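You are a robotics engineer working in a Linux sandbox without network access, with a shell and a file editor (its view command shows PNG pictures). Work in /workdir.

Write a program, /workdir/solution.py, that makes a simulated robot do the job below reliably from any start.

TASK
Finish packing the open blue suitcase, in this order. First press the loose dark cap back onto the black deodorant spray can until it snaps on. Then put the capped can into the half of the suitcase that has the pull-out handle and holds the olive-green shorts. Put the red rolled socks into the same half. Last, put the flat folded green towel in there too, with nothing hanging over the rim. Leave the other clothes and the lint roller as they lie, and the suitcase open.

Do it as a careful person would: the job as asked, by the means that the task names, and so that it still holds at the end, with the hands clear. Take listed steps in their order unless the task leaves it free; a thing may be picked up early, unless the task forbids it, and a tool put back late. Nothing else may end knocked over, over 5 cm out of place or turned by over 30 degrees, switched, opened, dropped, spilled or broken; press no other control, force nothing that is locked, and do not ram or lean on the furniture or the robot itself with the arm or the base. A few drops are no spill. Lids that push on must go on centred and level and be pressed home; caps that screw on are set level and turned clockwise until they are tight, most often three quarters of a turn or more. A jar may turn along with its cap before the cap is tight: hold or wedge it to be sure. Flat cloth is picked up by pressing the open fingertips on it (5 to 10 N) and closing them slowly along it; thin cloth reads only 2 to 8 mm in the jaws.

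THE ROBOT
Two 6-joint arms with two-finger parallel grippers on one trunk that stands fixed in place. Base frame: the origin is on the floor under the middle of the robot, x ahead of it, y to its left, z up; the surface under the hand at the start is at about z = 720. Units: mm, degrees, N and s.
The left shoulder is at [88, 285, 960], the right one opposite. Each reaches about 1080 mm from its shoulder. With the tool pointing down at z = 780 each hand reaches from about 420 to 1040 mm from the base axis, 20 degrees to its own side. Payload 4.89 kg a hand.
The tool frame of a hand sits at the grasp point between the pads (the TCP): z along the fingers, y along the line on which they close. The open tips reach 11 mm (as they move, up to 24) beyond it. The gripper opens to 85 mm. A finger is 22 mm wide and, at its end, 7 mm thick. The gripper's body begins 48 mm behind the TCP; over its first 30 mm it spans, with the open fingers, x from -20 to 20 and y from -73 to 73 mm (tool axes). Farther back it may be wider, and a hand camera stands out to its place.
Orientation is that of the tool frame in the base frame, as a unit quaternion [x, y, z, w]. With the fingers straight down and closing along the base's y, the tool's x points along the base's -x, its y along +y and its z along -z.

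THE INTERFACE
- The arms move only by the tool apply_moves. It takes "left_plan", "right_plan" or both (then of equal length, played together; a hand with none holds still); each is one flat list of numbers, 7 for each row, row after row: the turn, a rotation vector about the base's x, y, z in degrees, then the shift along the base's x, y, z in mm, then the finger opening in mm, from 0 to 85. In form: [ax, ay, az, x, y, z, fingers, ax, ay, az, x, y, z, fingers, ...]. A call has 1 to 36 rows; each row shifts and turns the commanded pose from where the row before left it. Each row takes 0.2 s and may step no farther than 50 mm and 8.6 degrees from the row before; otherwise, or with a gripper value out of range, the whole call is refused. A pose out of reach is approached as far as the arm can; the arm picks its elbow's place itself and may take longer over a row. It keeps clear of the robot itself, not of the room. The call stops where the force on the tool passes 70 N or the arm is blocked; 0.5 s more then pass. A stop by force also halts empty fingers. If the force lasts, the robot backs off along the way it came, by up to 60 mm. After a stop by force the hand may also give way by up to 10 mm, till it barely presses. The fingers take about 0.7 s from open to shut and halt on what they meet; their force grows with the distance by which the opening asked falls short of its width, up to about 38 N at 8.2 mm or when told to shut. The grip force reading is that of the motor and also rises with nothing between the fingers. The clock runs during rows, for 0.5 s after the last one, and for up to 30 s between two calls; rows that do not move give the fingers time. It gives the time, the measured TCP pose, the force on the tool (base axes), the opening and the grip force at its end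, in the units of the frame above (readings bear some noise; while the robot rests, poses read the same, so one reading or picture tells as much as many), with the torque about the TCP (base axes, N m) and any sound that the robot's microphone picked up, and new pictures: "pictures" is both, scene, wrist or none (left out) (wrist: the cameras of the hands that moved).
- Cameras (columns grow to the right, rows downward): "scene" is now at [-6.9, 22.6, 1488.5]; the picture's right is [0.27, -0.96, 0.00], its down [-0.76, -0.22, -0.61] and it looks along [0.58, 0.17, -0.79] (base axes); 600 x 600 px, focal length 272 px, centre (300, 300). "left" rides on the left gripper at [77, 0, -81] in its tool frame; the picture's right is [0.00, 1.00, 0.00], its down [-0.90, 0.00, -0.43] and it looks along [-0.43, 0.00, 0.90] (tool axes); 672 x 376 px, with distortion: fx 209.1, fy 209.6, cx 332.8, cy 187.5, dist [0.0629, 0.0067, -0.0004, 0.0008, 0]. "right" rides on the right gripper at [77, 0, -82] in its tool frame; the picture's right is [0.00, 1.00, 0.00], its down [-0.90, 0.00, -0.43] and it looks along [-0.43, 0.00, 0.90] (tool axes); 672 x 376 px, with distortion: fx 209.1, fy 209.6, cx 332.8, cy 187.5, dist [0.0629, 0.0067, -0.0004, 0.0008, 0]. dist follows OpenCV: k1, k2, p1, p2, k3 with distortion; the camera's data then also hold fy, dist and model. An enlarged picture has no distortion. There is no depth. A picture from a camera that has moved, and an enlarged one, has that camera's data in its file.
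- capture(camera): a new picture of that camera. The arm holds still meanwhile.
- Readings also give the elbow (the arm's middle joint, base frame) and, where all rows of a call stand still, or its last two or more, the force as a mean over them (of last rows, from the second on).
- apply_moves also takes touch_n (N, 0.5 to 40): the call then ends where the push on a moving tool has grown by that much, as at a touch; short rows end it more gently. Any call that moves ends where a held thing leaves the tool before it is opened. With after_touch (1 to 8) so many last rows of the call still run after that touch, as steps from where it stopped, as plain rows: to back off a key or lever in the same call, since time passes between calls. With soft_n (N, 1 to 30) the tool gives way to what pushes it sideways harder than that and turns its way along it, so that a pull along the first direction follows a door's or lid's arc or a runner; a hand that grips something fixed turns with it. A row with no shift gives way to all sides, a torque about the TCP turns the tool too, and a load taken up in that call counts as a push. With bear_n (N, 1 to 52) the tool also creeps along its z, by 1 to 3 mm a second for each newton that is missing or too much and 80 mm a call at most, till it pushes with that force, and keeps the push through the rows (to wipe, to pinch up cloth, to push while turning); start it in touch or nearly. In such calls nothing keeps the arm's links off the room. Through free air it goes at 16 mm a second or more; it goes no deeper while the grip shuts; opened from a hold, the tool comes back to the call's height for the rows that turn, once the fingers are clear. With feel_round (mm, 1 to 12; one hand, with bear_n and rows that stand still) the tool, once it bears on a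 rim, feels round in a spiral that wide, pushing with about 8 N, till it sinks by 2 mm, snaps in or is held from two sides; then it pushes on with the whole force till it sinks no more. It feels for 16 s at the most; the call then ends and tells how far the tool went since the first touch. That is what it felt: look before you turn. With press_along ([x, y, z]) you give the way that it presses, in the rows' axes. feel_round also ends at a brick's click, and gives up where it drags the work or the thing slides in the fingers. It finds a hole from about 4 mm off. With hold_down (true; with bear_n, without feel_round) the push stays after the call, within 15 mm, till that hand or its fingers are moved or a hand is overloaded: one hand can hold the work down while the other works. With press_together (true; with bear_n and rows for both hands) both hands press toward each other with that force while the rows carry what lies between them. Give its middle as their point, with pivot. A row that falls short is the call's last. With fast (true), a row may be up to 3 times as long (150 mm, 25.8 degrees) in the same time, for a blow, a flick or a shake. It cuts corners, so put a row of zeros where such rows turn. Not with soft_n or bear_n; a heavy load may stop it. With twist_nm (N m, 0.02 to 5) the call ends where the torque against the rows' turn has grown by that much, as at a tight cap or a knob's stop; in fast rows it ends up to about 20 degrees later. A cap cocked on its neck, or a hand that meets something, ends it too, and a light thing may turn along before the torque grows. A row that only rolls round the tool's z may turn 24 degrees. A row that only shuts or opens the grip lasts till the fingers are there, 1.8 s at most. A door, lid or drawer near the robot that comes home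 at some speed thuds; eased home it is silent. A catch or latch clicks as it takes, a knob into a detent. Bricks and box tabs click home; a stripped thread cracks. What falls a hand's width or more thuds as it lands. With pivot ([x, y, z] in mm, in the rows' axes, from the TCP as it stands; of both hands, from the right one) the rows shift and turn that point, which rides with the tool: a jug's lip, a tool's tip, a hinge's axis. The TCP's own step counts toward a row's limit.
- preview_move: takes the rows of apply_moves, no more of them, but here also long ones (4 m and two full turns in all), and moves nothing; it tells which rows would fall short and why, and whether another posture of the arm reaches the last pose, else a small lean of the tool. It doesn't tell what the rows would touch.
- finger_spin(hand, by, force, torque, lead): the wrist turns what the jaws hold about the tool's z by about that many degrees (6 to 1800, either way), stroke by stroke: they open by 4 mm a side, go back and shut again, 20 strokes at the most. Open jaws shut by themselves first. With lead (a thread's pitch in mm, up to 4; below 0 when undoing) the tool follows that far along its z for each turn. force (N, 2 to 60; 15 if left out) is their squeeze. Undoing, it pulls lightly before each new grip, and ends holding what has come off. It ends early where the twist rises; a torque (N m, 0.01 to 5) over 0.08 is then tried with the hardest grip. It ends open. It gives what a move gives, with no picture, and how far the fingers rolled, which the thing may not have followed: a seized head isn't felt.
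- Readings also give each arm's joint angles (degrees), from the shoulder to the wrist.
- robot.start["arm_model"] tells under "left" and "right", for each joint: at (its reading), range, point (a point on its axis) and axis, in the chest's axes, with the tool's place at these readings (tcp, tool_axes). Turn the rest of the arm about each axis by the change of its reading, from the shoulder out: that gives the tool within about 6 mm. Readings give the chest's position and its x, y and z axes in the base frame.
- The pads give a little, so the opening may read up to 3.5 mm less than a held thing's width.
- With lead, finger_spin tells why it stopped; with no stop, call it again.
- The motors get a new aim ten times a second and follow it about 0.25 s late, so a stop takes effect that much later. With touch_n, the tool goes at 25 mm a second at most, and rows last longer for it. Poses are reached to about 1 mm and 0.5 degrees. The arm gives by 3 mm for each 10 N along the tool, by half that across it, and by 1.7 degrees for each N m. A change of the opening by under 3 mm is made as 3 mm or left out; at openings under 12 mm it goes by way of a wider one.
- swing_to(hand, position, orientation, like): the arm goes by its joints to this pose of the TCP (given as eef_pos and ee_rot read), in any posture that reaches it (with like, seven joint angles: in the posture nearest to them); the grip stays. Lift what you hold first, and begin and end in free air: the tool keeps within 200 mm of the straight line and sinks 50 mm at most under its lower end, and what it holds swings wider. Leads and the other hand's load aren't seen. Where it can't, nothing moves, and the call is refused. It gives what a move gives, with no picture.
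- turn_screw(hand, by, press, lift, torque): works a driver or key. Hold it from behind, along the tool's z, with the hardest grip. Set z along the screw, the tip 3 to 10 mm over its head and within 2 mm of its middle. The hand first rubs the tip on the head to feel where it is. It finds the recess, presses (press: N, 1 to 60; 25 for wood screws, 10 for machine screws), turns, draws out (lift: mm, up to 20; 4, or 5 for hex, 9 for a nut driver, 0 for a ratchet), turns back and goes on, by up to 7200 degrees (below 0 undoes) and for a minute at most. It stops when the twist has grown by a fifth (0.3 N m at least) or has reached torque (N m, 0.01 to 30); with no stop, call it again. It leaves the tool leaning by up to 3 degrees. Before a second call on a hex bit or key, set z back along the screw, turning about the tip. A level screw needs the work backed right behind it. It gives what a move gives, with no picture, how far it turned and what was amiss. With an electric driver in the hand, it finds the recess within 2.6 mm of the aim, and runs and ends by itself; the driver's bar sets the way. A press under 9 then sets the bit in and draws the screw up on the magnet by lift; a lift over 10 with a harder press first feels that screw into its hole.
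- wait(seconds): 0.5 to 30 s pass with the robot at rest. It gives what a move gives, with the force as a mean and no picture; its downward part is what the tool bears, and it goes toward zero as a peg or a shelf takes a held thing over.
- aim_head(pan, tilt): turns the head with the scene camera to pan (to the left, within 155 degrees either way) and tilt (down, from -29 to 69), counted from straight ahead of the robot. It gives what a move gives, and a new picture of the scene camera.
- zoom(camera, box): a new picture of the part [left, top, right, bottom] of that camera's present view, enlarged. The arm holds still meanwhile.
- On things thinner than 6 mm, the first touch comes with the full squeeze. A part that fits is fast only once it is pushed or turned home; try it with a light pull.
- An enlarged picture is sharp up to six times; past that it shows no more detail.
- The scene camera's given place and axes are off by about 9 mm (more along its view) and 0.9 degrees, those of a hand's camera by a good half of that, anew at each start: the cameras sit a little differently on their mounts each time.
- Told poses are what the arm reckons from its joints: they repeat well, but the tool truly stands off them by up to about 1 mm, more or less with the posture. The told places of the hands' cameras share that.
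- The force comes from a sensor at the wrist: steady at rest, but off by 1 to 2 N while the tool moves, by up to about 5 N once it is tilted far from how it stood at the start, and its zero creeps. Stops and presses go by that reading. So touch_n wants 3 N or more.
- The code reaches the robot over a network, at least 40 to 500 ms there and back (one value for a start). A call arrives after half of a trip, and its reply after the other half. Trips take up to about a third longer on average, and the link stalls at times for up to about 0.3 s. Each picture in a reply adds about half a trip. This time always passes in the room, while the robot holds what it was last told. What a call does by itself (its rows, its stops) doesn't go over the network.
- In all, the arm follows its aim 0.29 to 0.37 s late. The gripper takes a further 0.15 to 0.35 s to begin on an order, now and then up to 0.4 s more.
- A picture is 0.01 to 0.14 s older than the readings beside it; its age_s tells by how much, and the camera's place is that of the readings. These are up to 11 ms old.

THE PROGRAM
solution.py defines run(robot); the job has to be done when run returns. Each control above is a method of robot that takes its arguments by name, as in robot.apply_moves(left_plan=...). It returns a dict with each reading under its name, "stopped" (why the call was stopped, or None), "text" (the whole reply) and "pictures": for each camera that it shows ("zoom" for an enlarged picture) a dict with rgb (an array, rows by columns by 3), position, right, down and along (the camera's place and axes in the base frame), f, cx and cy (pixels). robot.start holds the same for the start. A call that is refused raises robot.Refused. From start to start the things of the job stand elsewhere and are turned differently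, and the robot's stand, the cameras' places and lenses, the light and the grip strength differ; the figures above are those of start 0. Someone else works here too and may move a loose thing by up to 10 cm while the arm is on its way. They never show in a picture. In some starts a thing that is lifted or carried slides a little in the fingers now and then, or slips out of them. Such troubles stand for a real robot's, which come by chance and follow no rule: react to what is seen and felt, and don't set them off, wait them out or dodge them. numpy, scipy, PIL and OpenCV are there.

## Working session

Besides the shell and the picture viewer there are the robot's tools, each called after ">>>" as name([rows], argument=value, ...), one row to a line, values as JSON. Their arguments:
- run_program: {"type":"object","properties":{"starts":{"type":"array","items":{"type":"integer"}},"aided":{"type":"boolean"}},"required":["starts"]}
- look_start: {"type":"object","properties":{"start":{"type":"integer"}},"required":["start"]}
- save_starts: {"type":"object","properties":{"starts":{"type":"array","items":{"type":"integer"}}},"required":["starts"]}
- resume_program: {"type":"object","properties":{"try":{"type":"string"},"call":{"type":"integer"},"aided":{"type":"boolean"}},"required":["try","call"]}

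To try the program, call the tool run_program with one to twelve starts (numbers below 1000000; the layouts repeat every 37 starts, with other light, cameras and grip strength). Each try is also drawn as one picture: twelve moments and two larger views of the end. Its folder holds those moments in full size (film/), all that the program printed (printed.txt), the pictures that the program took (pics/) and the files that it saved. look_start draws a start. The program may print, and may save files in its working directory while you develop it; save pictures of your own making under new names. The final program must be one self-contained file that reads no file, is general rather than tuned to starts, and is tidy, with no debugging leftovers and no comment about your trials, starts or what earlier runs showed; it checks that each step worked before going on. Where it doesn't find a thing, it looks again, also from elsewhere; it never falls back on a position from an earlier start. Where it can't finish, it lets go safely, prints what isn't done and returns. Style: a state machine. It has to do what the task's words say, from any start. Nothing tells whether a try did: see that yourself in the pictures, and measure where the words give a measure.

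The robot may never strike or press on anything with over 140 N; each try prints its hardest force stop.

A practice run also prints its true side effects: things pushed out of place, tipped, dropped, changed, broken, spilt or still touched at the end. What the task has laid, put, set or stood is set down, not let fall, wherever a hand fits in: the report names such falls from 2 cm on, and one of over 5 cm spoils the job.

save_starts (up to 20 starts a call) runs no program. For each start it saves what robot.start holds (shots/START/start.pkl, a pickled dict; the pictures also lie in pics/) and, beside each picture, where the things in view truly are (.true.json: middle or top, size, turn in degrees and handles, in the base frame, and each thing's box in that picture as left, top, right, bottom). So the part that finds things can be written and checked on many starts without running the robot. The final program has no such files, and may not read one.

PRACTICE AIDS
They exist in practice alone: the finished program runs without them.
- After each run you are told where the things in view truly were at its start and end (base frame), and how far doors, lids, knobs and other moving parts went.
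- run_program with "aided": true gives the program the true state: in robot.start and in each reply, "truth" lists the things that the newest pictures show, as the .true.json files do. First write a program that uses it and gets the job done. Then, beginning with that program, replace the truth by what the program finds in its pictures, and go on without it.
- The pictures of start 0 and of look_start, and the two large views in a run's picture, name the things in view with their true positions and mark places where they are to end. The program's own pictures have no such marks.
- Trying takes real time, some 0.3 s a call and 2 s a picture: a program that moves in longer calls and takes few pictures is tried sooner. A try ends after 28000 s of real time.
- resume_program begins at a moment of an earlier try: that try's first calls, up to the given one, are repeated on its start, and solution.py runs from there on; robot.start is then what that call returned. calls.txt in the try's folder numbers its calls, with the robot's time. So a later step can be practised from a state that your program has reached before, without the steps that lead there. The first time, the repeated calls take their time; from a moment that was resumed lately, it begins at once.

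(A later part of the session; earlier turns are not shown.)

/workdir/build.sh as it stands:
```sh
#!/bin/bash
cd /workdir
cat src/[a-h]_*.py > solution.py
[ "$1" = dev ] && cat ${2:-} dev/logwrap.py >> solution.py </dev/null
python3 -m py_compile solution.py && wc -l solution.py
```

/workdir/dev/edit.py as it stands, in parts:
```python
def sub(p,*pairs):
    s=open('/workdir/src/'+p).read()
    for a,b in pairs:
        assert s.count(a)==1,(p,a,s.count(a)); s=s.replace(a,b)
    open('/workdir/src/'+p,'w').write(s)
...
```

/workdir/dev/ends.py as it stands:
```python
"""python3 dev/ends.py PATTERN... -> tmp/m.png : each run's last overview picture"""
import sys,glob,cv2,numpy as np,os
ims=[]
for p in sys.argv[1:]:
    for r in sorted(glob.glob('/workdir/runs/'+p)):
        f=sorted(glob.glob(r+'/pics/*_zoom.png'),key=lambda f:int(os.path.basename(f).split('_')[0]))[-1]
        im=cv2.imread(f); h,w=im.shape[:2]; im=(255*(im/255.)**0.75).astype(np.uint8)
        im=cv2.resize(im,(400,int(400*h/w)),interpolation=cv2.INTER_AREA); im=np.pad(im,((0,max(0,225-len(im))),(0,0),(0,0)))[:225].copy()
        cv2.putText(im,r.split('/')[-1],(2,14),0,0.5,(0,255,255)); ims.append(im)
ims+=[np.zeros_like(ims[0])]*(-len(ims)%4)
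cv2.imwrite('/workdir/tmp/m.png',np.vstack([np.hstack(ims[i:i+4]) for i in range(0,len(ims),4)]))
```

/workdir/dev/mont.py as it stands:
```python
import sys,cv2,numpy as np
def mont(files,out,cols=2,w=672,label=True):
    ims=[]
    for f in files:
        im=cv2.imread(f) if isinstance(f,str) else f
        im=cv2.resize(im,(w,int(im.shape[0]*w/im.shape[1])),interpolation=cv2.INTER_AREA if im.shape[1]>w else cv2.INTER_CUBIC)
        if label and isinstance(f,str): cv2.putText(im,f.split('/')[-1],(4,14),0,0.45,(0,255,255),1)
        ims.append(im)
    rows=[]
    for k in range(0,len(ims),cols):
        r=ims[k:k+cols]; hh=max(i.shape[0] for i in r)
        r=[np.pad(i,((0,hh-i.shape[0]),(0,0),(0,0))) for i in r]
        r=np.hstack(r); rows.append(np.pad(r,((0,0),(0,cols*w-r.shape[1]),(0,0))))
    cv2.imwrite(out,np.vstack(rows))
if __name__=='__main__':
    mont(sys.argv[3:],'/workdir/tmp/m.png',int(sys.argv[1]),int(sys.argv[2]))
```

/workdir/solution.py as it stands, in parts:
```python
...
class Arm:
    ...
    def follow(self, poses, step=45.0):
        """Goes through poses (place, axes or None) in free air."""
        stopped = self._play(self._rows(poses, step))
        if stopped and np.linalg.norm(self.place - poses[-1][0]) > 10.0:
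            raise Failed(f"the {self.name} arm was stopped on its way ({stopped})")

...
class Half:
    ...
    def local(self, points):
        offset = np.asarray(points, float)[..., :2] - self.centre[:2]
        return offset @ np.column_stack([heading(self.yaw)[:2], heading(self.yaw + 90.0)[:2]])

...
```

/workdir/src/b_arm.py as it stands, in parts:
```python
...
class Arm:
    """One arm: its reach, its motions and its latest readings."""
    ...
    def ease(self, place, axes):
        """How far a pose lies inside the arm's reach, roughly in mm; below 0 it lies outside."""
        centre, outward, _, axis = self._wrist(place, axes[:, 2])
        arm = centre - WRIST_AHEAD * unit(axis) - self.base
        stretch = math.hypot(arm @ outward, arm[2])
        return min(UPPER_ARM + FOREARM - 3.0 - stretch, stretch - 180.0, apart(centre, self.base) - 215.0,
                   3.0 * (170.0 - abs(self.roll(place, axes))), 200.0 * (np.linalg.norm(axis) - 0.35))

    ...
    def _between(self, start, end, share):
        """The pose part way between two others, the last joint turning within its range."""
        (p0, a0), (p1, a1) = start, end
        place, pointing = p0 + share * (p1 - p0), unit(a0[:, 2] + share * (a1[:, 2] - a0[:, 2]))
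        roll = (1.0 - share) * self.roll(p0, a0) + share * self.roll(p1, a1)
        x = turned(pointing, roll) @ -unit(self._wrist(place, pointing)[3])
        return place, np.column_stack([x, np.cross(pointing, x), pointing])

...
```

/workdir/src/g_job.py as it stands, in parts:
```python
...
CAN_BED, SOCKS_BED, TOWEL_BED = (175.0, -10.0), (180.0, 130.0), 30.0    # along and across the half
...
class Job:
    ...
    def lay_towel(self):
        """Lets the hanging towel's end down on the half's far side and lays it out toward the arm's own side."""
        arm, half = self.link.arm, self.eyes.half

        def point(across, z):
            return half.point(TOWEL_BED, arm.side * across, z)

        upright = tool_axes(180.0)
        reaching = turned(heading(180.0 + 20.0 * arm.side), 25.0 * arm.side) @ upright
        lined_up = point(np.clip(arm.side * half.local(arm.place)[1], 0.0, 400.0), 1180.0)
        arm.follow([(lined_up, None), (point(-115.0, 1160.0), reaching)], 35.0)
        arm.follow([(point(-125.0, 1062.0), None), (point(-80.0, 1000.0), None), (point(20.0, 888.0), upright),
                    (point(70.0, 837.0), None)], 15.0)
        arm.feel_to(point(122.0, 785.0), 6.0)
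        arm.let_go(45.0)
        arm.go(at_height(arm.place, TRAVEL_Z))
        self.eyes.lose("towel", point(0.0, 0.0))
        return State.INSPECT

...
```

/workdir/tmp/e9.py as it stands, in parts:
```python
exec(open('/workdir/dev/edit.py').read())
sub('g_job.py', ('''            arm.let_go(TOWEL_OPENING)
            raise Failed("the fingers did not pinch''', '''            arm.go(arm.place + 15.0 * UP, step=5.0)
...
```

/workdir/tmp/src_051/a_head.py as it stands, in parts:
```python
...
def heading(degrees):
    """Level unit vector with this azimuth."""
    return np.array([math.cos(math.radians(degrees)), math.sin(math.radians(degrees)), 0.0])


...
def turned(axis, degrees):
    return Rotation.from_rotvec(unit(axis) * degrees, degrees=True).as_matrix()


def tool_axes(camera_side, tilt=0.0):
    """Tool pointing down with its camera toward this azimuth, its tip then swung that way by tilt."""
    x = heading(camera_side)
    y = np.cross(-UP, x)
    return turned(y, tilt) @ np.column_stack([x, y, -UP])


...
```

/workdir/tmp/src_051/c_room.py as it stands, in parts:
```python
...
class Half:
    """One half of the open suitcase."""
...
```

>>> resume_program(try="023_start4", call=121)

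```text
start 4: the program ran to its end; ended at 291 s after 17 calls; force stops 0; side effects: none; picture: runs/061_start4/film.png
truly, at the start (base frame, mm): deodorant can middle [327.0, 133.0, 797.0], turned -107.0 degrees; suitcase middle [612.0, -134.0, 780.0], turned -90.0 degrees; clean rolled socks middle [800.0, 120.0, 748.0]; folded towel middle [452.0, 650.0, 725.0], its own corners [[557.0, 802.0, 723.0], [549.0, 799.0, 729.0], [550.0, 501.0, 728.0], [553.0, 503.0, 723.0]], 53% lying open; baggage label middle [628.0, 68.0, 816.0], its own corners [[597.0, 67.0, 794.0], [668.0, 69.0, 798.0], [637.0, 68.0, 829.0], [614.0, 67.0, 835.0]], 24% lying open; olive shorts middle [431.0, -106.0, 770.0], its own corners (two of the hem, then the upper outer ends) [[358.0, 11.0, 792.0], [358.0, -207.0, 756.0], [516.0, -184.0, 747.0], [473.0, 26.0, 747.0]], the middle of its top edge [474.0, -105.0, 747.0], 27% lying open; third lock dial middle [457.0, 52.0, 782.0], turned to 252.0 degrees (shut 0.0, open 324.0); second lock dial middle [442.0, 52.0, 782.0], turned to 72.0 degrees (shut 0.0, open 324.0); suitcase pull handle middle [507.0, -148.0, 734.0], slid to 0.0 (shut 0.0, open 400.0); first lock dial middle [428.0, 52.0, 782.0], turned to 144.0 degrees (shut 0.0, open 324.0); dirt-bike t-shirt middle [639.0, 327.0, 726.0], its own corners (two of the hem, then the upper outer ends) [[329.0, 272.0, 731.0], [328.0, 269.0, 727.0], [828.0, 295.0, 725.0], [808.0, 422.0, 732.0]], the middle of its top edge [908.0, 374.0, 722.0], 51% lying open; lid middle [450.0, 110.0, 741.0], turned -90.0 degrees; grey lint roller roll middle [632.0, 213.0, 748.0], turned to -0.7 degrees (shut 0.0, open 360.0); pull handle release button middle [325.0, -148.0, 734.0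], slid to -0.0 (shut 0.0, open 4.0)
truly, at the end (base frame, mm): deodorant can middle [791.0, -159.0, 770.0], turned -180.0 degrees; suitcase middle [612.0, -134.0, 780.0], turned -90.0 degrees; clean rolled socks middle [792.0, -14.0, 774.0]; folded towel middle [657.0, -152.0, 760.0], its own corners [[756.0, -80.0, 749.0], [713.0, -46.0, 749.0], [717.0, -242.0, 749.0], [672.0, -191.0, 749.0]], 37% lying open; lock-side suitcase hook middle [455.0, -760.0, 815.0], turned to 90.0 degrees (shut 0.0, open 90.0); suitcase lid middle [612.0, -553.0, 750.0], turned to 180.0 degrees (shut 0.0, open 180.0)
truly, parts that move: third lock dial turns from 0 (shut) to 324 (open) degrees: 252 at the start, 252 to 252 on the way, 252 at the end; second lock dial turns from 0 (shut) to 324 (open) degrees: 72 at the start, 72 to 72 on the way, 72 at the end; suitcase pull handle slides from 0 (shut) to 400 (open) mm: 0 at the start, 0 to 0 on the way, 0 at the end; first lock dial turns from 0 (shut) to 324 (open) degrees: 144 at the start, 144 to 144 on the way, 144 at the end; grey lint roller roll turns from 0 (shut) to 360 (open) degrees: -0.7 at the start, -2 to 0.6 on the way, -2 at the end; pull handle release button slides from 0 (shut) to 4 (open) mm: -0 at the start, -0 to -0 on the way, -0 at the end; suitcase lid turns from 0 (shut) to 180 (open) degrees: 180 at the start, 180 to 180 on the way, 180 at the end; back left castor turns from 0 (shut) to 360 (open) degrees: 2.2 at the start, 2.2 to 2.3 on the way, 2.3 at the end
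resume at width 23.6
end inspect t 291.4 calls 18 cpu 0
```

```bash
cd /workdir && ./build.sh && rm -rf tmp/src_062 && cp -r src tmp/src_062 && cp solution.py tmp/solution_062.py && diff tmp/solution_051.py solution.py; awk 'length>120' solution.py | wc -l; grep -nE "open\(|inject|_Logged|truth|json" solution.py; python3 dev/ends.py '054*' '056*' '057*' '058*' '059*' '060*' '061*'
```

```text
1513 solution.py
236,240c236,248
<     def bear(self, force, rows, openings=()):
<         """Pushes along the tool with this force, standing still or while the fingers shut."""
<         plan = [[0.0] * 6 + [self.opening]] * rows + [[0.0] * 6 + [width] for width in openings]
<         self.opening = plan[-1][-1]
<         self._play(plan, bear_n=force)
---
>     def bear(self, force, openings):
>         """Pushes along the tool with this force through these openings; tells why it stopped early, if it did."""
>         return self._play([[0.0] * 6 + [opening] for opening in openings], bear_n=force)
> 
>     def pinch(self, force):
>         """Shuts the fingers slowly while they bear on cloth, going on from wherever a call is cut short."""
>         for _ in range(6):
>             stopped = self.bear(force, [self.opening] * 3 + [*np.arange(self.opening, 0.0, -4.0)] + [0.0] * 5)
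>             self.link.call("wait", seconds=0.8)
>             self.opening = max(self.width, 0.0) if stopped else 0.0
>             if not stopped:
>                 return
>         raise Failed("the fingers did not shut on the cloth")
1399c1407
<                 arm.bear(force, 7)
---
>                 arm.bear(force, [arm.opening] * 7)
1434,1435c1442
<         arm.bear(9.0 if by_edge else 6.0, 4, list(range(52, -1, -4)) + [0] * 4)
<         self.link.call("wait", seconds=0.8)
---
>         arm.pinch(9.0 if by_edge else 6.0)
1436a1444
>             arm.go(arm.place + 15.0 * UP, step=5.0)
0
```

View /workdir/tmp/m.png

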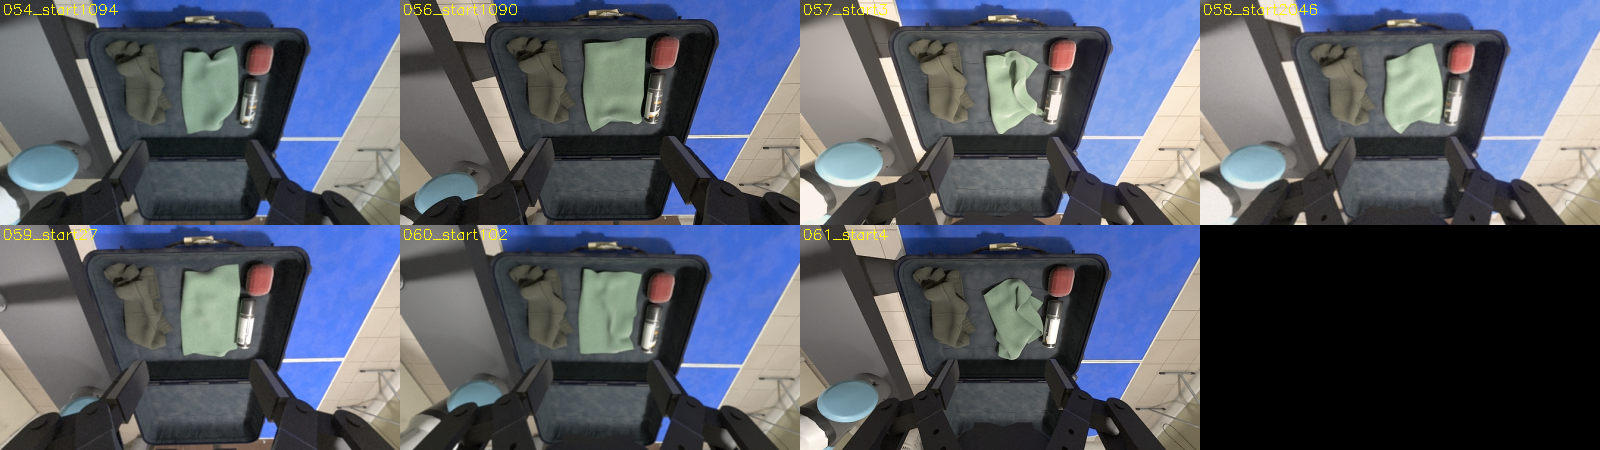

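```bash
cd /workdir && python3 dev/log.py 061_start4 4 14 towel | cut -c1-170; python3 dev/log.py 057_start3 14 22 towel | cut -c1-170; cat tmp/carrycheck.py | head -20; cat > tmp/towelreach.py <<'EOF'
exec(open('/workdir/dev/env.py').read())
class L: readings={}
arm=Arm(L(),'left')
for Z in (1180,1230,1250,1270):
    worst=[]
    for x in (512,562,612):
        for y in (-195,-145,-95):
            half=Half(np.array([x,y,0.]),0.)
            P=lambda a,z: half.point(TOWEL_BED,a,z)
            up=tool_axes(180.); reach=turned(heading(200.),25.)@up
            poses=[(np.array([x-160,y+795,1150.]),up),(P(400,Z),up),(P(-115,1160),reach)]
            e=[min(arm.ease(*arm._between(a,b,s)) for s in np.linspace(0,1,21)) for a,b in zip(poses,poses[1:])]
            worst.append(e+[arm.ease(*poses[-1])])
    print(Z,np.min(worst,axis=0).round(0))
EOF
python3 tmp/towelreach.py
```

```text
4 249.4  wait secon=0.5 [450.0,786.1,748.1] Fz 4.4 w 23.6  
5 252.2 take_towel bear_=9.0 [450.3,786.1,750.0] Fz 5.1 w 9.3 stopped in row 8 (left ha 
6 253.6 take_towel wait secon=0.8 [450.3,785.9,750.1] Fz 4.6 w 8.1  
7 256.6 take_towel bear_=9.0 [450.5,785.8,749.2] Fz 9.3 w 6.5  
8 258.0 take_towel wait secon=0.8 [450.5,785.8,749.2] Fz 9.3 w 6.5  
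9 263.1 take_towel  [451.3,650.6,1145.6] Fz -0.3 w 4.3  
10 269.4 lay_towel  [642.4,-260.3,1159.7] Fz 0.5 w 4.3  
11 275.9 lay_towel  [642.7,-75.6,837.0] Fz 1.0 w 4.0  
12 279.5 lay_towel touch=6.0 [642.9,-23.2,784.7] Fz 1.0 w 4.0  
13 281.6 lay_towel  [643.4,-23.3,784.9] Fz 1.0 w 45.0  
14 283.1 lay_towel  [643.1,-23.3,954.7] Fz 0.0 w 45.0  
     > spot towel left  [401.6, 626.5, 729.0] 91 flat ; check towel 1.9  [401.6, 626.5, 729.0] 91 flat
14 252.5 take_towel touch=4.0 [399.4,760.3,774.1] Fz 1.2 w 56.4  
15 255.7 take_towel touch=4.0 [399.5,760.9,744.8] Fz 1.1 w 56.4 stopped in row 13 (left h 
16 266.6 take_towel bear_=9.0 [400.1,760.3,750.3] Fz 9.5 w 6.5  
17 268.0 take_towel wait secon=0.8 [400.1,760.3,750.3] Fz 9.5 w 6.5  
18 272.4 take_towel  [400.1,627.3,1147.7] Fz -0.1 w 5.4  
19 279.2 lay_towel  [593.5,-309.4,1160.2] Fz 1.1 w 5.1  
20 285.8 lay_towel  [593.2,-125.7,837.2] Fz 0.5 w 5.1  
21 289.6 lay_towel touch=6.0 [593.6,-73.6,786.1] Fz 3.8 w 5.1  
22 291.1 lay_towel  [593.5,-73.4,784.2] Fz 0.4 w 45.2  
import sys; sys.path.insert(0,'tmp')
from plancheck import *
m=new
for st in range(37):
    link,half,T,socks,c=setup(m,st)
    if 'deodorant can' not in T: continue
    can=m.Thing(m.at_height(T['deodorant can'],803.5),m.UP,m.CAPPED_CAN); P=m.Planner(link.arms,half,socks.posts())
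    b=P.move(can,[m.Grip(85.,s) for s in (65.,55.,45.)],P.beds(m.CAPPED_CAN,175,-10,83)); arm=b.arm
    p=m.at_height(b.grasp[0],1018.5)+[110*bool(half.near_edge(can.centre)),0,0]; A=b.grasp[1]
    link.readings[arm.name+'_eef_pos']=p; link.readings[arm.name+'_ee_rot']=m.Rotation.from_matrix(A).as_quat(); arm.opening=33.
    place,axes=b.release
    st_,en=(p,A),(m.at_height(place,968.5),axes)
    ins=next((s for s in np.linspace(p,m.at_height(place,p[2]),30) if half.holds(s,45)),p)
    rows=arm._rows([(ins,None),en],35.); rimrows=0
    ax=A.T@m.UP; ease=[];cl=[];foot=[];inside=None
    for r in rows:
        p=p+r[3:6]; A=m.Rotation.from_rotvec(r[:3],degrees=True).as_matrix()@A; a=A@ax
        ease.append(arm.ease(p,A)); cl.append(half.clearance(arm.shape(p,A,48.),[]))
        foot.append(-half.outside(p-a*83.5)-10.5-24*a[2] if a[2]<0.999 else 999)
        rimrows+=-34.5<half.outside(p)<24Traceback (most recent call last):
  File "/workdir/tmp/towelreach.py", line 11, in <module>
    poses=[(np.array([x-160,y+795,1150.]),up),(P(400,Z),up),(P(-115,1160),reach)]
                                               ~^^^^^^^
  File "/workdir/tmp/towelreach.py", line 9, in <lambda>
    P=lambda a,z: half.point(TOWEL_BED,a,z)
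                             ^^^^^^^^^
NameError: name 'TOWEL_BED' is not defined
```

```bash
cd /workdir && sed -i 's/TOWEL_BED/30.0/' tmp/towelreach.py && python3 tmp/towelreach.py
```

```text
1180 [126. -13. -13.]
1230 [ 94. -13. -13.]
1250 [ 80. -13. -13.]
1270 [ 65. -13. -13.]
```

```bash
cd /workdir && cat > tmp/e10.py <<'EOF'
exec(open('/workdir/dev/edit.py').read())
sub('g_job.py', ('''        lined_up = point(np.clip(arm.side * half.local(arm.place)[1], 0.0, 400.0), 1180.0)
        arm.follow([(lined_up, None), (point(-115.0, 1160.0), reaching)], 35.0)
''', '''        aside = np.clip(arm.side * half.local(arm.place)[1], 0.0, 400.0)
        arm.follow([(point(aside, 1170.0 + 0.2 * aside), None), (point(-115.0, 1160.0), reaching)], 35.0)
'''))
EOF
python3 tmp/e10.py && ./build.sh && rm -rf tmp/src_062 && cp -r src tmp/src_062 && cp solution.py tmp/solution_062.py && awk 'length>120' solution.py | wc -l; python3 -m pyflakes solution.py 2>&1 | head; grep -n "#" solution.py | cut -c1-140
```

```text
1513 solution.py
0
python3.13: No module named pyflakes
17:# Sizes of the things of the job.
19:RADIUS = 24.0                   # of the can and of its cap
21:BODY_HEIGHT = 124.0             # the cap's seat on the can
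22:COLLAR_HEIGHT = 141.0           # the metal ring round the nozzle
30:HALF_SIZE = np.array([547.0, 395.0])    # one half of the suitcase, over its rim
34:WHEEL = (310.0, 145.0)          # along and across a half
35:FITTINGS = ((0.0, 210.0, 28.0), (168.0, 76.0, 6.0))     # side handle and lock: middle, length and depth on the wall
40:# The robot's build.
45:CLEAR_Z = TABLE_Z + CAPPED_HEIGHT + 5.0     # just above all that stands on the table
51:# ---------------------------------------------------------------- geometry
91:# ---------------------------------------------------------------- the arms
114:        self.missed = []                # poses at which a grasp went wrong
318:# ---------------------------------------------------------------- the room
324:    axis: np.ndarray            # toward the head of the can or the cap, else its long way
326:    doubt: float = 0.0          # how far its fit in the picture fell short of a sure one
369:    yaw: float                  # of its long side, pointing away from the robot
370:    hinge: float = -1.0         # the side on which the other half lies: +1 left, -1 right
371:    shorts: tuple = (0.0, 0.0)  # the lowest and the highest (along, across) that the shorts cover
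444:# ---------------------------------------------------------------- pictures
534:    look: object = None         # scores its skin when it lies
718:# ---------------------------------------------------------------- the cameras
829:        self.clutter = []               # round the thing that was spotted last
831:    # What one picture shows.
884:    # Looking round.
1031:# ---------------------------------------------------------------- planning a grasp
1036:    opening: float              # before and after
1037:    slant: float = 0.0          # the tool's tilt when the thing stands on its foot
1038:    rise: float = 0.0           # of the TCP along the thing's axis, from its middle
1039:    short: float = 0.0          # how far the TCP stays short of that axis
1060:    grasp: tuple                # the tool's poses
1063:    room: float = 0.0           # round the hand at the grasp, in mm
1133:# ---------------------------------------------------------------- the job
1152:# The steps of the job and their states; after a setback a step starts over from its first state.
1160:MOST_VISITS = 30                # to one state
1161:MOST_REPEATS = 5                # of one setback, slips aside
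1163:CAN_BED, SOCKS_BED, TOWEL_BED = (175.0, -10.0), (180.0, 130.0), 30.0    # along and across the half
1165:LEAST_ROOM = 3.0                # round the hand at a grasp
1175:        self.cap_in_doubt = False       # whether it may stand on its head
1215:    # Touching things, taking them and putting them down.
1322:    # The states; each gives the next one.
```

>>> run_program(starts=[1095,1096,1097,1098,1099,1100,1101,1102,1103,1104,1105,1106])

```text
start 1095: the program ran to its end; ended at 337 s after 135 calls; force stops 0; side effects: deodorant can was let fall 5 cm into its place; picture: runs/062_start1095/film.png
truly, at the start (base frame, mm): deodorant can middle [327.0, 88.0, 797.0], turned 107.0 degrees; suitcase middle [561.0, -184.0, 780.0], turned -90.0 degrees; clean rolled socks middle [750.0, 70.0, 748.0]; folded towel middle [402.0, 600.0, 725.0], its own corners [[507.0, 751.0, 723.0], [499.0, 749.0, 729.0], [500.0, 451.0, 728.0], [503.0, 453.0, 723.0]], 53% lying open; dirt-bike t-shirt middle [589.0, 277.0, 726.0], its own corners (two of the hem, then the upper outer ends) [[279.0, 222.0, 731.0], [278.0, 219.0, 727.0], [778.0, 245.0, 725.0], [758.0, 372.0, 732.0]], the middle of its top edge [858.0, 323.0, 722.0], 51% lying open; grey lint roller roll middle [582.0, 163.0, 748.0], turned to -0.7 degrees (shut 0.0, open 360.0); suitcase pull handle middle [457.0, -198.0, 734.0], slid to 0.0 (shut 0.0, open 400.0); lint roller middle [505.0, 158.0, 745.0], turned -86.0 degrees; olive shorts middle [381.0, -156.0, 770.0], its own corners (two of the hem, then the upper outer ends) [[308.0, -39.0, 792.0], [308.0, -257.0, 756.0], [466.0, -234.0, 747.0], [423.0, -24.0, 747.0]], the middle of its top edge [424.0, -155.0, 747.0], 27%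 lying open; baggage label middle [578.0, 17.0, 816.0], its own corners [[547.0, 16.0, 794.0], [618.0, 19.0, 798.0], [587.0, 17.0, 829.0], [564.0, 17.0, 835.0]], 24% lying open; lid inner wheel middle [872.0, -455.0, 754.0], turned to 0.0 degrees (shut 0.0, open 360.0); suitcase lid middle [562.0, -603.0, 750.0], turned to 180.0 degrees (shut 0.0, open 180.0)
truly, at the end (base frame, mm): deodorant can middle [727.0, -215.0, 770.0], turned 0.0 degrees; suitcase middle [561.0, -184.0, 780.0], turned -90.0 degrees; clean rolled socks middle [736.0, -66.0, 774.0]; folded towel middle [596.0, -194.0, 759.0], its own corners [[697.0, -100.0, 749.0], [672.0, -28.0, 749.0], [694.0, -311.0, 756.0], [655.0, -280.0, 749.0]], 42% lying open; lock-side suitcase hook middle [405.0, -810.0, 815.0], turned to 90.0 degrees (shut 0.0, open 90.0); suitcase lid middle [562.0, -603.0, 750.0], turned to 180.0 degrees (shut 0.0, open 180.0)
truly, parts that move: grey lint roller roll turns from 0 (shut) to 360 (open) degrees: -0.7 at the start, -0.7 to -0.7 on the way, -0.7 at the end; suitcase pull handle slides from 0 (shut) to 400 (open) mm: 0 at the start, 0 to 0 on the way, 0 at the end; lid inner wheel turns from 0 (shut) to 360 (open) degrees: 0 at the start, 0 to 0 on the way, 0 at the end; suitcase lid turns from 0 (shut) to 180 (open) degrees: 180 at the start, 180 to 180 on the way, 180 at the end; pull handle release button slides from 0 (shut) to 4 (open) mm: -0 at the start, -0 to -0 on the way, -0 at the end; first lock dial turns from 0 (shut) to 324 (open) degrees: 144 at the start, 144 to 144 on the way, 144 at the end; second lock dial turns from 0 (shut) to 324 (open) degrees: 72 at the start, 72 to 72 on the way, 72 at the end; third lock dial turns from 0 (shut)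 to 324 (open) degrees: 252 at the start, 252 to 252 on the way, 252 at the end
PACK_CAN: the can slipped out of the fingers
PACK_CAN: the can slipped out of the fingers

start 1096: the program ran to its end; ended at 272 s after 108 calls; force stops 0; side effects: none; picture: runs/062_start1096/film.png
truly, at the start (base frame, mm): deodorant can middle [331.0, 193.0, 797.0], turned -98.0 degrees; suitcase middle [611.0, -84.0, 780.0], turned -90.0 degrees; clean rolled socks middle [800.0, 170.0, 748.0]; folded towel middle [452.0, 700.0, 725.0], its own corners [[557.0, 851.0, 723.0], [549.0, 849.0, 729.0], [550.0, 551.0, 728.0], [553.0, 553.0, 723.0]], 53% lying open; olive shorts middle [431.0, -56.0, 770.0], its own corners (two of the hem, then the upper outer ends) [[358.0, 61.0, 792.0], [358.0, -157.0, 756.0], [516.0, -134.0, 747.0], [473.0, 76.0, 747.0]], the middle of its top edge [474.0, -55.0, 747.0], 27% lying open; suitcase pull handle middle [507.0, -98.0, 734.0], slid to 0.0 (shut 0.0, open 400.0); baggage label middle [628.0, 117.0, 816.0], its own corners [[597.0, 116.0, 794.0], [668.0, 119.0, 798.0], [637.0, 117.0, 829.0], [614.0, 117.0, 835.0]], 24% lying open; third lock dial middle [457.0, 102.0, 782.0], turned to 252.0 degrees (shut 0.0, open 324.0); second lock dial middle [443.0, 102.0, 782.0], turned to 72.0 degrees (shut 0.0, open 324.0); first lock dial middle [428.0, 102.0, 782.0], turned to 144.0 degrees (shut 0.0, open 324.0); dirt-bike t-shirt middle [639.0, 377.0, 726.0], its own corners (two of the hem, then the upper outer ends) [[329.0, 322.0, 731.0], [328.0, 319.0, 727.0], [828.0, 345.0, 725.0], [808.0, 471.0, 732.0]], the middle of its top edge [908.0, 423.0, 722.0], 51% lying open; grey lint roller roll middle [632.0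, 263.0, 748.0], turned to -0.7 degrees (shut 0.0, open 360.0); lint roller middle [555.0, 258.0, 745.0], turned -86.0 degrees; pull handle release button middle [325.0, -98.0, 734.0], slid to -0.0 (shut 0.0, open 4.0); lid middle [450.0, 160.0, 741.0], turned -90.0 degrees
truly, at the end (base frame, mm): deodorant can middle [786.0, -112.0, 770.0], turned -180.0 degrees; suitcase middle [611.0, -84.0, 780.0], turned -90.0 degrees; clean rolled socks middle [793.0, 34.0, 774.0]; folded towel middle [641.0, -86.0, 760.0], its own corners [[727.0, -8.0, 749.0], [727.0, 74.0, 749.0], [762.0, -146.0, 754.0], [605.0, -196.0, 749.0]], 42% lying open; lock-side suitcase hook middle [455.0, -710.0, 815.0], turned to 90.0 degrees (shut 0.0, open 90.0); suitcase lid middle [612.0, -503.0, 750.0], turned to 180.0 degrees (shut 0.0, open 180.0)
truly, parts that move: suitcase pull handle slides from 0 (shut) to 400 (open) mm: 0 at the start, 0 to 0 on the way, 0 at the end; third lock dial turns from 0 (shut) to 324 (open) degrees: 252 at the start, 252 to 252 on the way, 252 at the end; second lock dial turns from 0 (shut) to 324 (open) degrees: 72 at the start, 72 to 72 on the way, 72 at the end; first lock dial turns from 0 (shut) to 324 (open) degrees: 144 at the start, 144 to 144 on the way, 144 at the end; grey lint roller roll turns from 0 (shut) to 360 (open) degrees: -0.7 at the start, -0.7 to -0.7 on the way, -0.7 at the end; pull handle release button slides from 0 (shut) to 4 (open) mm: -0 at the start, -0 to -0 on the way, -0 at the end; suitcase lid turns from 0 (shut) to 180 (open) degrees: 180 at the start, 180 to 180 on the way, 180 at the end; back left castor turns from 0 (shut) to 360 (open) degrees: 2.2 at the start, 2.2 to 2.3 on the way, 2.3 at the end

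start 1097: the program ran to its end; ended at 228 s after 107 calls; force stops 0; side effects: none; picture: runs/062_start1097/film.png
truly, at the start (base frame, mm): deodorant can middle [291.0, 185.0, 797.0], turned 48.0 degrees; suitcase middle [562.0, -84.0, 780.0], turned -90.0 degrees; clean rolled socks middle [750.0, 170.0, 748.0]; folded towel middle [402.0, 700.0, 725.0], its own corners [[507.0, 852.0, 723.0], [499.0, 849.0, 729.0], [500.0, 551.0, 728.0], [503.0, 553.0, 723.0]], 53% lying open; dirt-bike t-shirt middle [589.0, 377.0, 726.0], its own corners (two of the hem, then the upper outer ends) [[279.0, 322.0, 731.0], [278.0, 319.0, 727.0], [778.0, 345.0, 725.0], [758.0, 472.0, 732.0]], the middle of its top edge [858.0, 424.0, 722.0], 51% lying open; olive shorts middle [381.0, -56.0, 770.0], its own corners (two of the hem, then the upper outer ends) [[308.0, 61.0, 792.0], [308.0, -157.0, 756.0], [466.0, -134.0, 747.0], [423.0, 76.0, 747.0]], the middle of its top edge [424.0, -55.0, 747.0], 27% lying open; baggage label middle [578.0, 118.0, 816.0], its own corners [[547.0, 117.0, 794.0], [618.0, 119.0, 798.0], [587.0, 118.0, 829.0], [564.0, 117.0, 835.0]], 24% lying open; grey lint roller roll middle [582.0, 263.0, 748.0], turned to -0.7 degrees (shut 0.0, open 360.0); suitcase pull handle middle [457.0, -98.0, 734.0], slid to 0.0 (shut 0.0, open 400.0); lint roller middle [505.0, 258.0, 745.0], turned -86.0 degrees; lid middle [400.0, 160.0, 741.0], turned -90.0 degrees; pull handle release button middle [275.0, -98.0, 734.0], slid to -0.0 (shut 0.0, open 4.0); flower-print t-shirt middle [766.0, 711.0, 739.0], its own corners (two of the hem, then the upper outer ends) [[791.0, 747.0, 727.0], [638.0, 786.0, 761.0], [675.0, 667.0, 742.0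], [923.0, 737.0, 732.0]], the middle of its top edge [910.0, 647.0, 722.0], 22% lying open
truly, at the end (base frame, mm): deodorant can middle [736.0, -114.0, 770.0], turned -180.0 degrees; suitcase middle [562.0, -84.0, 780.0], turned -90.0 degrees; clean rolled socks middle [742.0, 33.0, 774.0]; folded towel middle [578.0, -76.0, 760.0], its own corners [[677.0, -21.0, 749.0], [682.0, 70.0, 749.0], [690.0, -128.0, 749.0], [556.0, -131.0, 749.0]], 42% lying open; lock-side suitcase hook middle [405.0, -710.0, 815.0], turned to 90.0 degrees (shut 0.0, open 90.0); suitcase lid middle [562.0, -503.0, 750.0], turned to 180.0 degrees (shut 0.0, open 180.0); wheel-side suitcase hook middle [760.0, -710.0, 815.0], turned to 90.0 degrees (shut 0.0, open 90.0)
truly, parts that move: grey lint roller roll turns from 0 (shut) to 360 (open) degrees: -0.7 at the start, -0.7 to -0.7 on the way, -0.7 at the end; suitcase pull handle slides from 0 (shut) to 400 (open) mm: 0 at the start, 0 to 0 on the way, 0 at the end; pull handle release button slides from 0 (shut) to 4 (open) mm: -0 at the start, -0 to -0 on the way, -0 at the end; suitcase lid turns from 0 (shut) to 180 (open) degrees: 180 at the start, 180 to 180 on the way, 180 at the end; first lock dial turns from 0 (shut) to 324 (open) degrees: 144 at the start, 144 to 144 on the way, 144 at the end; second lock dial turns from 0 (shut) to 324 (open) degrees: 72 at the start, 72 to 72 on the way, 72 at the end; third lock dial turns from 0 (shut) to 324 (open) degrees: 252 at the start, 252 to 252 on the way, 252 at the end; back left castor turns from 0 (shut) to 360 (open) degrees: 2.2 at the start, 2.2 to 2.3 on the way, 2.3 at the end

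start 1098: the program ran to its end; ended at 286 s after 107 calls; force stops 0; side effects: none; picture: runs/062_start1098/film.png
truly, at the start (base frame, mm): deodorant can middle [326.0, 121.0, 797.0], turned 98.0 degrees; suitcase middle [611.0, -134.0, 780.0], turned -90.0 degrees; clean rolled socks middle [800.0, 120.0, 748.0]; folded towel middle [452.0, 650.0, 725.0], its own corners [[557.0, 801.0, 723.0], [549.0, 799.0, 729.0], [550.0, 501.0, 728.0], [553.0, 503.0, 723.0]], 53% lying open; suitcase pull handle middle [507.0, -148.0, 734.0], slid to 0.0 (shut 0.0, open 400.0); olive shorts middle [431.0, -106.0, 770.0], its own corners (two of the hem, then the upper outer ends) [[358.0, 11.0, 792.0], [358.0, -207.0, 756.0], [516.0, -184.0, 747.0], [473.0, 26.0, 747.0]], the middle of its top edge [474.0, -105.0, 747.0], 27% lying open; dirt-bike t-shirt middle [639.0, 327.0, 726.0], its own corners (two of the hem, then the upper outer ends) [[329.0, 272.0, 731.0], [328.0, 269.0, 727.0], [828.0, 295.0, 725.0], [808.0, 421.0, 732.0]], the middle of its top edge [908.0, 373.0, 722.0], 51% lying open; grey lint roller roll middle [632.0, 213.0, 748.0], turned to -0.7 degrees (shut 0.0, open 360.0); lint roller middle [555.0, 208.0, 745.0], turned -86.0 degrees; baggage label middle [628.0, 67.0, 816.0], its own corners [[597.0, 66.0, 794.0], [668.0, 69.0, 798.0], [637.0, 67.0, 829.0], [614.0, 67.0, 835.0]], 24% lying open
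truly, at the end (base frame, mm): deodorant can middle [787.0, -163.0, 770.0], turned 1.0 degrees; suitcase middle [611.0, -134.0, 780.0], turned -90.0 degrees; clean rolled socks middle [791.0, -21.0, 774.0]; folded towel middle [626.0, -132.0, 759.0], its own corners [[691.0, -104.0, 749.0], [733.0, 18.0, 749.0], [730.0, -212.0, 749.0], [569.0, -218.0, 749.0]], 43% lying open; lock-side suitcase hook middle [455.0, -760.0, 815.0], turned to 90.0 degrees (shut 0.0, open 90.0); suitcase lid middle [612.0, -553.0, 750.0], turned to 180.0 degrees (shut 0.0, open 180.0)
truly, parts that move: suitcase pull handle slides from 0 (shut) to 400 (open) mm: 0 at the start, 0 to 0 on the way, 0 at the end; grey lint roller roll turns from 0 (shut) to 360 (open) degrees: -0.7 at the start, -0.7 to -0.7 on the way, -0.7 at the end; suitcase lid turns from 0 (shut) to 180 (open) degrees: 180 at the start, 180 to 180 on the way, 180 at the end; first lock dial turns from 0 (shut) to 324 (open) degrees: 144 at the start, 144 to 144 on the way, 144 at the end; second lock dial turns from 0 (shut) to 324 (open) degrees: 72 at the start, 72 to 72 on the way, 72 at the end; third lock dial turns from 0 (shut) to 324 (open) degrees: 252 at the start, 252 to 252 on the way, 252 at the end; pull handle release button slides from 0 (shut) to 4 (open) mm: -0 at the start, -0 to -0 on the way, -0 at the end; back left castor turns from 0 (shut) to 360 (open) degrees: 2.2 at the start, 2.2 to 2.3 on the way, 2.3 at the end

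start 1099: the program ran to its end; ended at 298 s after 126 calls; force stops 0; side effects: none; picture: runs/062_start1099/film.png
truly, at the start (base frame, mm): deodorant can middle [274.0, 185.0, 797.0], turned 38.0 degrees; suitcase middle [511.0, -84.0, 780.0], turned -90.0 degrees; clean rolled socks middle [700.0, 170.0, 748.0]; folded towel middle [352.0, 700.0, 725.0], its own corners [[457.0, 851.0, 723.0], [449.0, 849.0, 729.0], [450.0, 551.0, 728.0], [453.0, 553.0, 723.0]], 53% lying open; baggage label middle [528.0, 117.0, 816.0], its own corners [[497.0, 116.0, 794.0], [568.0, 119.0, 798.0], [537.0, 117.0, 829.0], [514.0, 117.0, 835.0]], 24% lying open; dirt-bike t-shirt middle [539.0, 377.0, 726.0], its own corners (two of the hem, then the upper outer ends) [[229.0, 322.0, 731.0], [228.0, 319.0, 727.0], [728.0, 345.0, 725.0], [708.0, 472.0, 732.0]], the middle of its top edge [808.0, 423.0, 722.0], 51% lying open; lint roller middle [456.0, 258.0, 745.0], turned -86.0 degrees; grey lint roller roll middle [532.0, 263.0, 748.0], turned to -0.7 degrees (shut 0.0, open 360.0); suitcase pull handle middle [407.0, -98.0, 734.0], slid to 0.0 (shut 0.0, open 400.0); olive shorts middle [331.0, -56.0, 770.0], its own corners (two of the hem, then the upper outer ends) [[258.0, 61.0, 792.0], [258.0, -157.0, 756.0], [416.0, -134.0, 747.0], [373.0, 76.0, 747.0]], the middle of its top edge [374.0, -55.0, 747.0], 27% lying open; third lock dial middle [357.0, 102.0, 782.0], turned to 252.0 degrees (shut 0.0, open 324.0); second lock dial middle [343.0, 102.0, 782.0], turned to 72.0 degrees (shut 0.0, open 324.0); first lock dial middle [328.0, 102.0, 782.0], turned to 144.0 degrees (shut 0.0, open 324.0); lid middle [350.0, 160.0, 741.0], turned -90.0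 degrees
truly, at the end (base frame, mm): deodorant can middle [686.0, -113.0, 770.0], turned 180.0 degrees; suitcase middle [511.0, -84.0, 780.0], turned -90.0 degrees; clean rolled socks middle [692.0, 35.0, 774.0]; folded towel middle [537.0, -83.0, 757.0], its own corners [[625.0, 8.0, 749.0], [634.0, 58.0, 749.0], [619.0, -221.0, 749.0], [635.0, -182.0, 749.0]], 43% lying open; lock-side suitcase hook middle [355.0, -710.0, 815.0], turned to 90.0 degrees (shut 0.0, open 90.0); suitcase lid middle [512.0, -503.0, 750.0], turned to 180.0 degrees (shut 0.0, open 180.0); wheel-side suitcase hook middle [710.0, -710.0, 815.0], turned to 90.0 degrees (shut 0.0, open 90.0)
truly, parts that move: grey lint roller roll turns from 0 (shut) to 360 (open) degrees: -0.7 at the start, -0.7 to -0.7 on the way, -0.7 at the end; suitcase pull handle slides from 0 (shut) to 400 (open) mm: 0 at the start, 0 to 0 on the way, 0 at the end; third lock dial turns from 0 (shut) to 324 (open) degrees: 252 at the start, 252 to 252 on the way, 252 at the end; second lock dial turns from 0 (shut) to 324 (open) degrees: 72 at the start, 72 to 72 on the way, 72 at the end; first lock dial turns from 0 (shut) to 324 (open) degrees: 144 at the start, 144 to 144 on the way, 144 at the end; suitcase lid turns from 0 (shut) to 180 (open) degrees: 180 at the start, 180 to 180 on the way, 180 at the end; pull handle release button slides from 0 (shut) to 4 (open) mm: -0 at the start, -0 to -0 on the way, -0 at the end; lid inner wheel turns from 0 (shut) to 360 (open) degrees: 0 at the start, 0 to 0 on the way, 0 at the end
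PACK_CAN: the can slipped out of the fingers

start 1100: the program ran to its end; ended at 247 s after 109 calls; force stops 0; side effects: none; picture: runs/062_start1100/film.png
truly, at the start (base frame, mm): deodorant can middle [224.0, 176.0, 797.0], turned -3.0 degrees; suitcase middle [512.0, -84.0, 780.0], turned -90.0 degrees; clean rolled socks middle [700.0, 170.0, 748.0]; folded towel middle [352.0, 700.0, 725.0], its own corners [[457.0, 852.0, 723.0], [449.0, 849.0, 729.0], [450.0, 551.0, 728.0], [453.0, 553.0, 723.0]], 53% lying open; baggage label middle [528.0, 118.0, 816.0], its own corners [[497.0, 117.0, 794.0], [568.0, 119.0, 798.0], [537.0, 118.0, 829.0], [514.0, 117.0, 835.0]], 24% lying open; olive shorts middle [331.0, -56.0, 770.0], its own corners (two of the hem, then the upper outer ends) [[258.0, 61.0, 792.0], [258.0, -157.0, 756.0], [416.0, -134.0, 747.0], [373.0, 76.0, 747.0]], the middle of its top edge [374.0, -55.0, 747.0], 27% lying open; third lock dial middle [357.0, 102.0, 782.0], turned to 252.0 degrees (shut 0.0, open 324.0); suitcase pull handle middle [407.0, -98.0, 734.0], slid to 0.0 (shut 0.0, open 400.0); second lock dial middle [342.0, 102.0, 782.0], turned to 72.0 degrees (shut 0.0, open 324.0); first lock dial middle [328.0, 102.0, 782.0], turned to 144.0 degrees (shut 0.0, open 324.0); dirt-bike t-shirt middle [539.0, 377.0, 726.0], its own corners (two of the hem, then the upper outer ends) [[229.0, 322.0, 731.0], [228.0, 319.0, 727.0], [728.0, 345.0, 725.0], [708.0, 472.0, 732.0]], the middle of its top edge [808.0, 424.0, 722.0], 51% lying open; lid middle [350.0, 160.0, 741.0], turned -90.0 degrees
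truly, at the end (base frame, mm): deodorant can middle [685.0, -114.0, 770.0], turned 180.0 degrees; suitcase middle [512.0, -84.0, 780.0], turned -90.0 degrees; clean rolled socks middle [691.0, 30.0, 774.0]; folded towel middle [540.0, -79.0, 756.0], its own corners [[633.0, 34.0, 749.0], [628.0, 66.0, 749.0], [640.0, -179.0, 755.0], [649.0, -176.0, 749.0]], 46% lying open; lock-side suitcase hook middle [355.0, -710.0, 815.0], turned to 90.0 degrees (shut 0.0, open 90.0); suitcase lid middle [512.0, -503.0, 750.0], turned to 180.0 degrees (shut 0.0, open 180.0); wheel-side suitcase hook middle [710.0, -710.0, 815.0], turned to 90.0 degrees (shut 0.0, open 90.0)
truly, parts that move: third lock dial turns from 0 (shut) to 324 (open) degrees: 252 at the start, 252 to 252 on the way, 252 at the end; suitcase pull handle slides from 0 (shut) to 400 (open) mm: 0 at the start, 0 to 0 on the way, 0 at the end; second lock dial turns from 0 (shut) to 324 (open) degrees: 72 at the start, 72 to 72 on the way, 72 at the end; first lock dial turns from 0 (shut) to 324 (open) degrees: 144 at the start, 144 to 144 on the way, 144 at the end; suitcase lid turns from 0 (shut) to 180 (open) degrees: 180 at the start, 180 to 180 on the way, 180 at the end; pull handle release button slides from 0 (shut) to 4 (open) mm: -0 at the start, -0 to -0 on the way, -0 at the end; grey lint roller roll turns from 0 (shut) to 360 (open) degrees: -0.7 at the start, -0.7 to -0.7 on the way, -0.7 at the end; back left castor turns from 0 (shut) to 360 (open) degrees: 2.2 at the start, 2.2 to 2.3 on the way, 2.3 at the end

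start 1101: the program ran to its end; ended at 263 s after 123 calls; force stops 0; side effects: none; picture: runs/062_start1101/film.png
truly, at the start (base frame, mm): deodorant can middle [283.0, 140.0, 797.0], turned -164.0 degrees; suitcase middle [512.0, -134.0, 780.0], turned -90.0 degrees; clean rolled socks middle [700.0, 120.0, 748.0]; folded towel middle [352.0, 650.0, 725.0], its own corners [[457.0, 802.0, 723.0], [449.0, 799.0, 729.0], [450.0, 501.0, 728.0], [453.0, 503.0, 723.0]], 53% lying open; dirt-bike t-shirt middle [539.0, 327.0, 726.0], its own corners (two of the hem, then the upper outer ends) [[229.0, 272.0, 731.0], [228.0, 269.0, 727.0], [728.0, 295.0, 725.0], [708.0, 422.0, 732.0]], the middle of its top edge [808.0, 374.0, 722.0], 51% lying open; grey lint roller roll middle [532.0, 213.0, 748.0], turned to -0.7 degrees (shut 0.0, open 360.0); lint roller middle [455.0, 208.0, 745.0], turned -86.0 degrees; baggage label middle [528.0, 68.0, 816.0], its own corners [[497.0, 67.0, 794.0], [568.0, 69.0, 798.0], [537.0, 68.0, 829.0], [514.0, 67.0, 835.0]], 24% lying open; suitcase pull handle middle [407.0, -148.0, 734.0], slid to 0.0 (shut 0.0, open 400.0); lid middle [350.0, 110.0, 741.0], turned -90.0 degrees; olive shorts middle [331.0, -106.0, 770.0], its own corners (two of the hem, then the upper outer ends) [[258.0, 11.0, 792.0], [258.0, -207.0, 756.0], [416.0, -184.0, 747.0], [373.0, 26.0, 747.0]], the middle of its top edge [374.0, -105.0, 747.0], 27% lying open; third lock dial middle [357.0, 52.0, 782.0], turned to 252.0 degrees (shut 0.0, open 324.0); second lock dial middle [342.0, 52.0, 782.0], turned to 72.0 degrees (shut 0.0, open 324.0)
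truly, at the end (base frame, mm): deodorant can middle [682.0, -160.0, 770.0], turned 0.0 degrees; suitcase middle [512.0, -134.0, 780.0], turned -90.0 degrees; clean rolled socks middle [691.0, -14.0, 774.0]; folded towel middle [557.0, -136.0, 760.0], its own corners [[644.0, -9.0, 749.0], [602.0, -66.0, 754.0], [607.0, -261.0, 761.0], [610.0, -217.0, 749.0]], 37% lying open; lock-side suitcase hook middle [355.0, -760.0, 815.0], turned to 90.0 degrees (shut 0.0, open 90.0); suitcase lid middle [512.0, -553.0, 750.0], turned to 180.0 degrees (shut 0.0, open 180.0); wheel-side suitcase hook middle [710.0, -760.0, 815.0], turned to 90.0 degrees (shut 0.0, open 90.0)
truly, parts that move: grey lint roller roll turns from 0 (shut) to 360 (open) degrees: -0.7 at the start, -0.7 to -0.7 on the way, -0.7 at the end; suitcase pull handle slides from 0 (shut) to 400 (open) mm: 0 at the start, 0 to 0 on the way, 0 at the end; third lock dial turns from 0 (shut) to 324 (open) degrees: 252 at the start, 252 to 252 on the way, 252 at the end; second lock dial turns from 0 (shut) to 324 (open) degrees: 72 at the start, 72 to 72 on the way, 72 at the end; suitcase lid turns from 0 (shut) to 180 (open) degrees: 180 at the start, 180 to 180 on the way, 180 at the end; pull handle release button slides from 0 (shut) to 4 (open) mm: -0 at the start, -0 to -0 on the way, -0 at the end; first lock dial turns from 0 (shut) to 324 (open) degrees: 144 at the start, 144 to 144 on the way, 144 at the end; back left castor turns from 0 (shut) to 360 (open) degrees: 2.3 at the start, 2.3 to 2.5 on the way, 2.5 at the end
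PACK_CAN: the can slipped out of the fingers

start 1102: the program ran to its end; ended at 245 s after 108 calls; force stops 0; side effects: none; picture: runs/062_start1102/film.png
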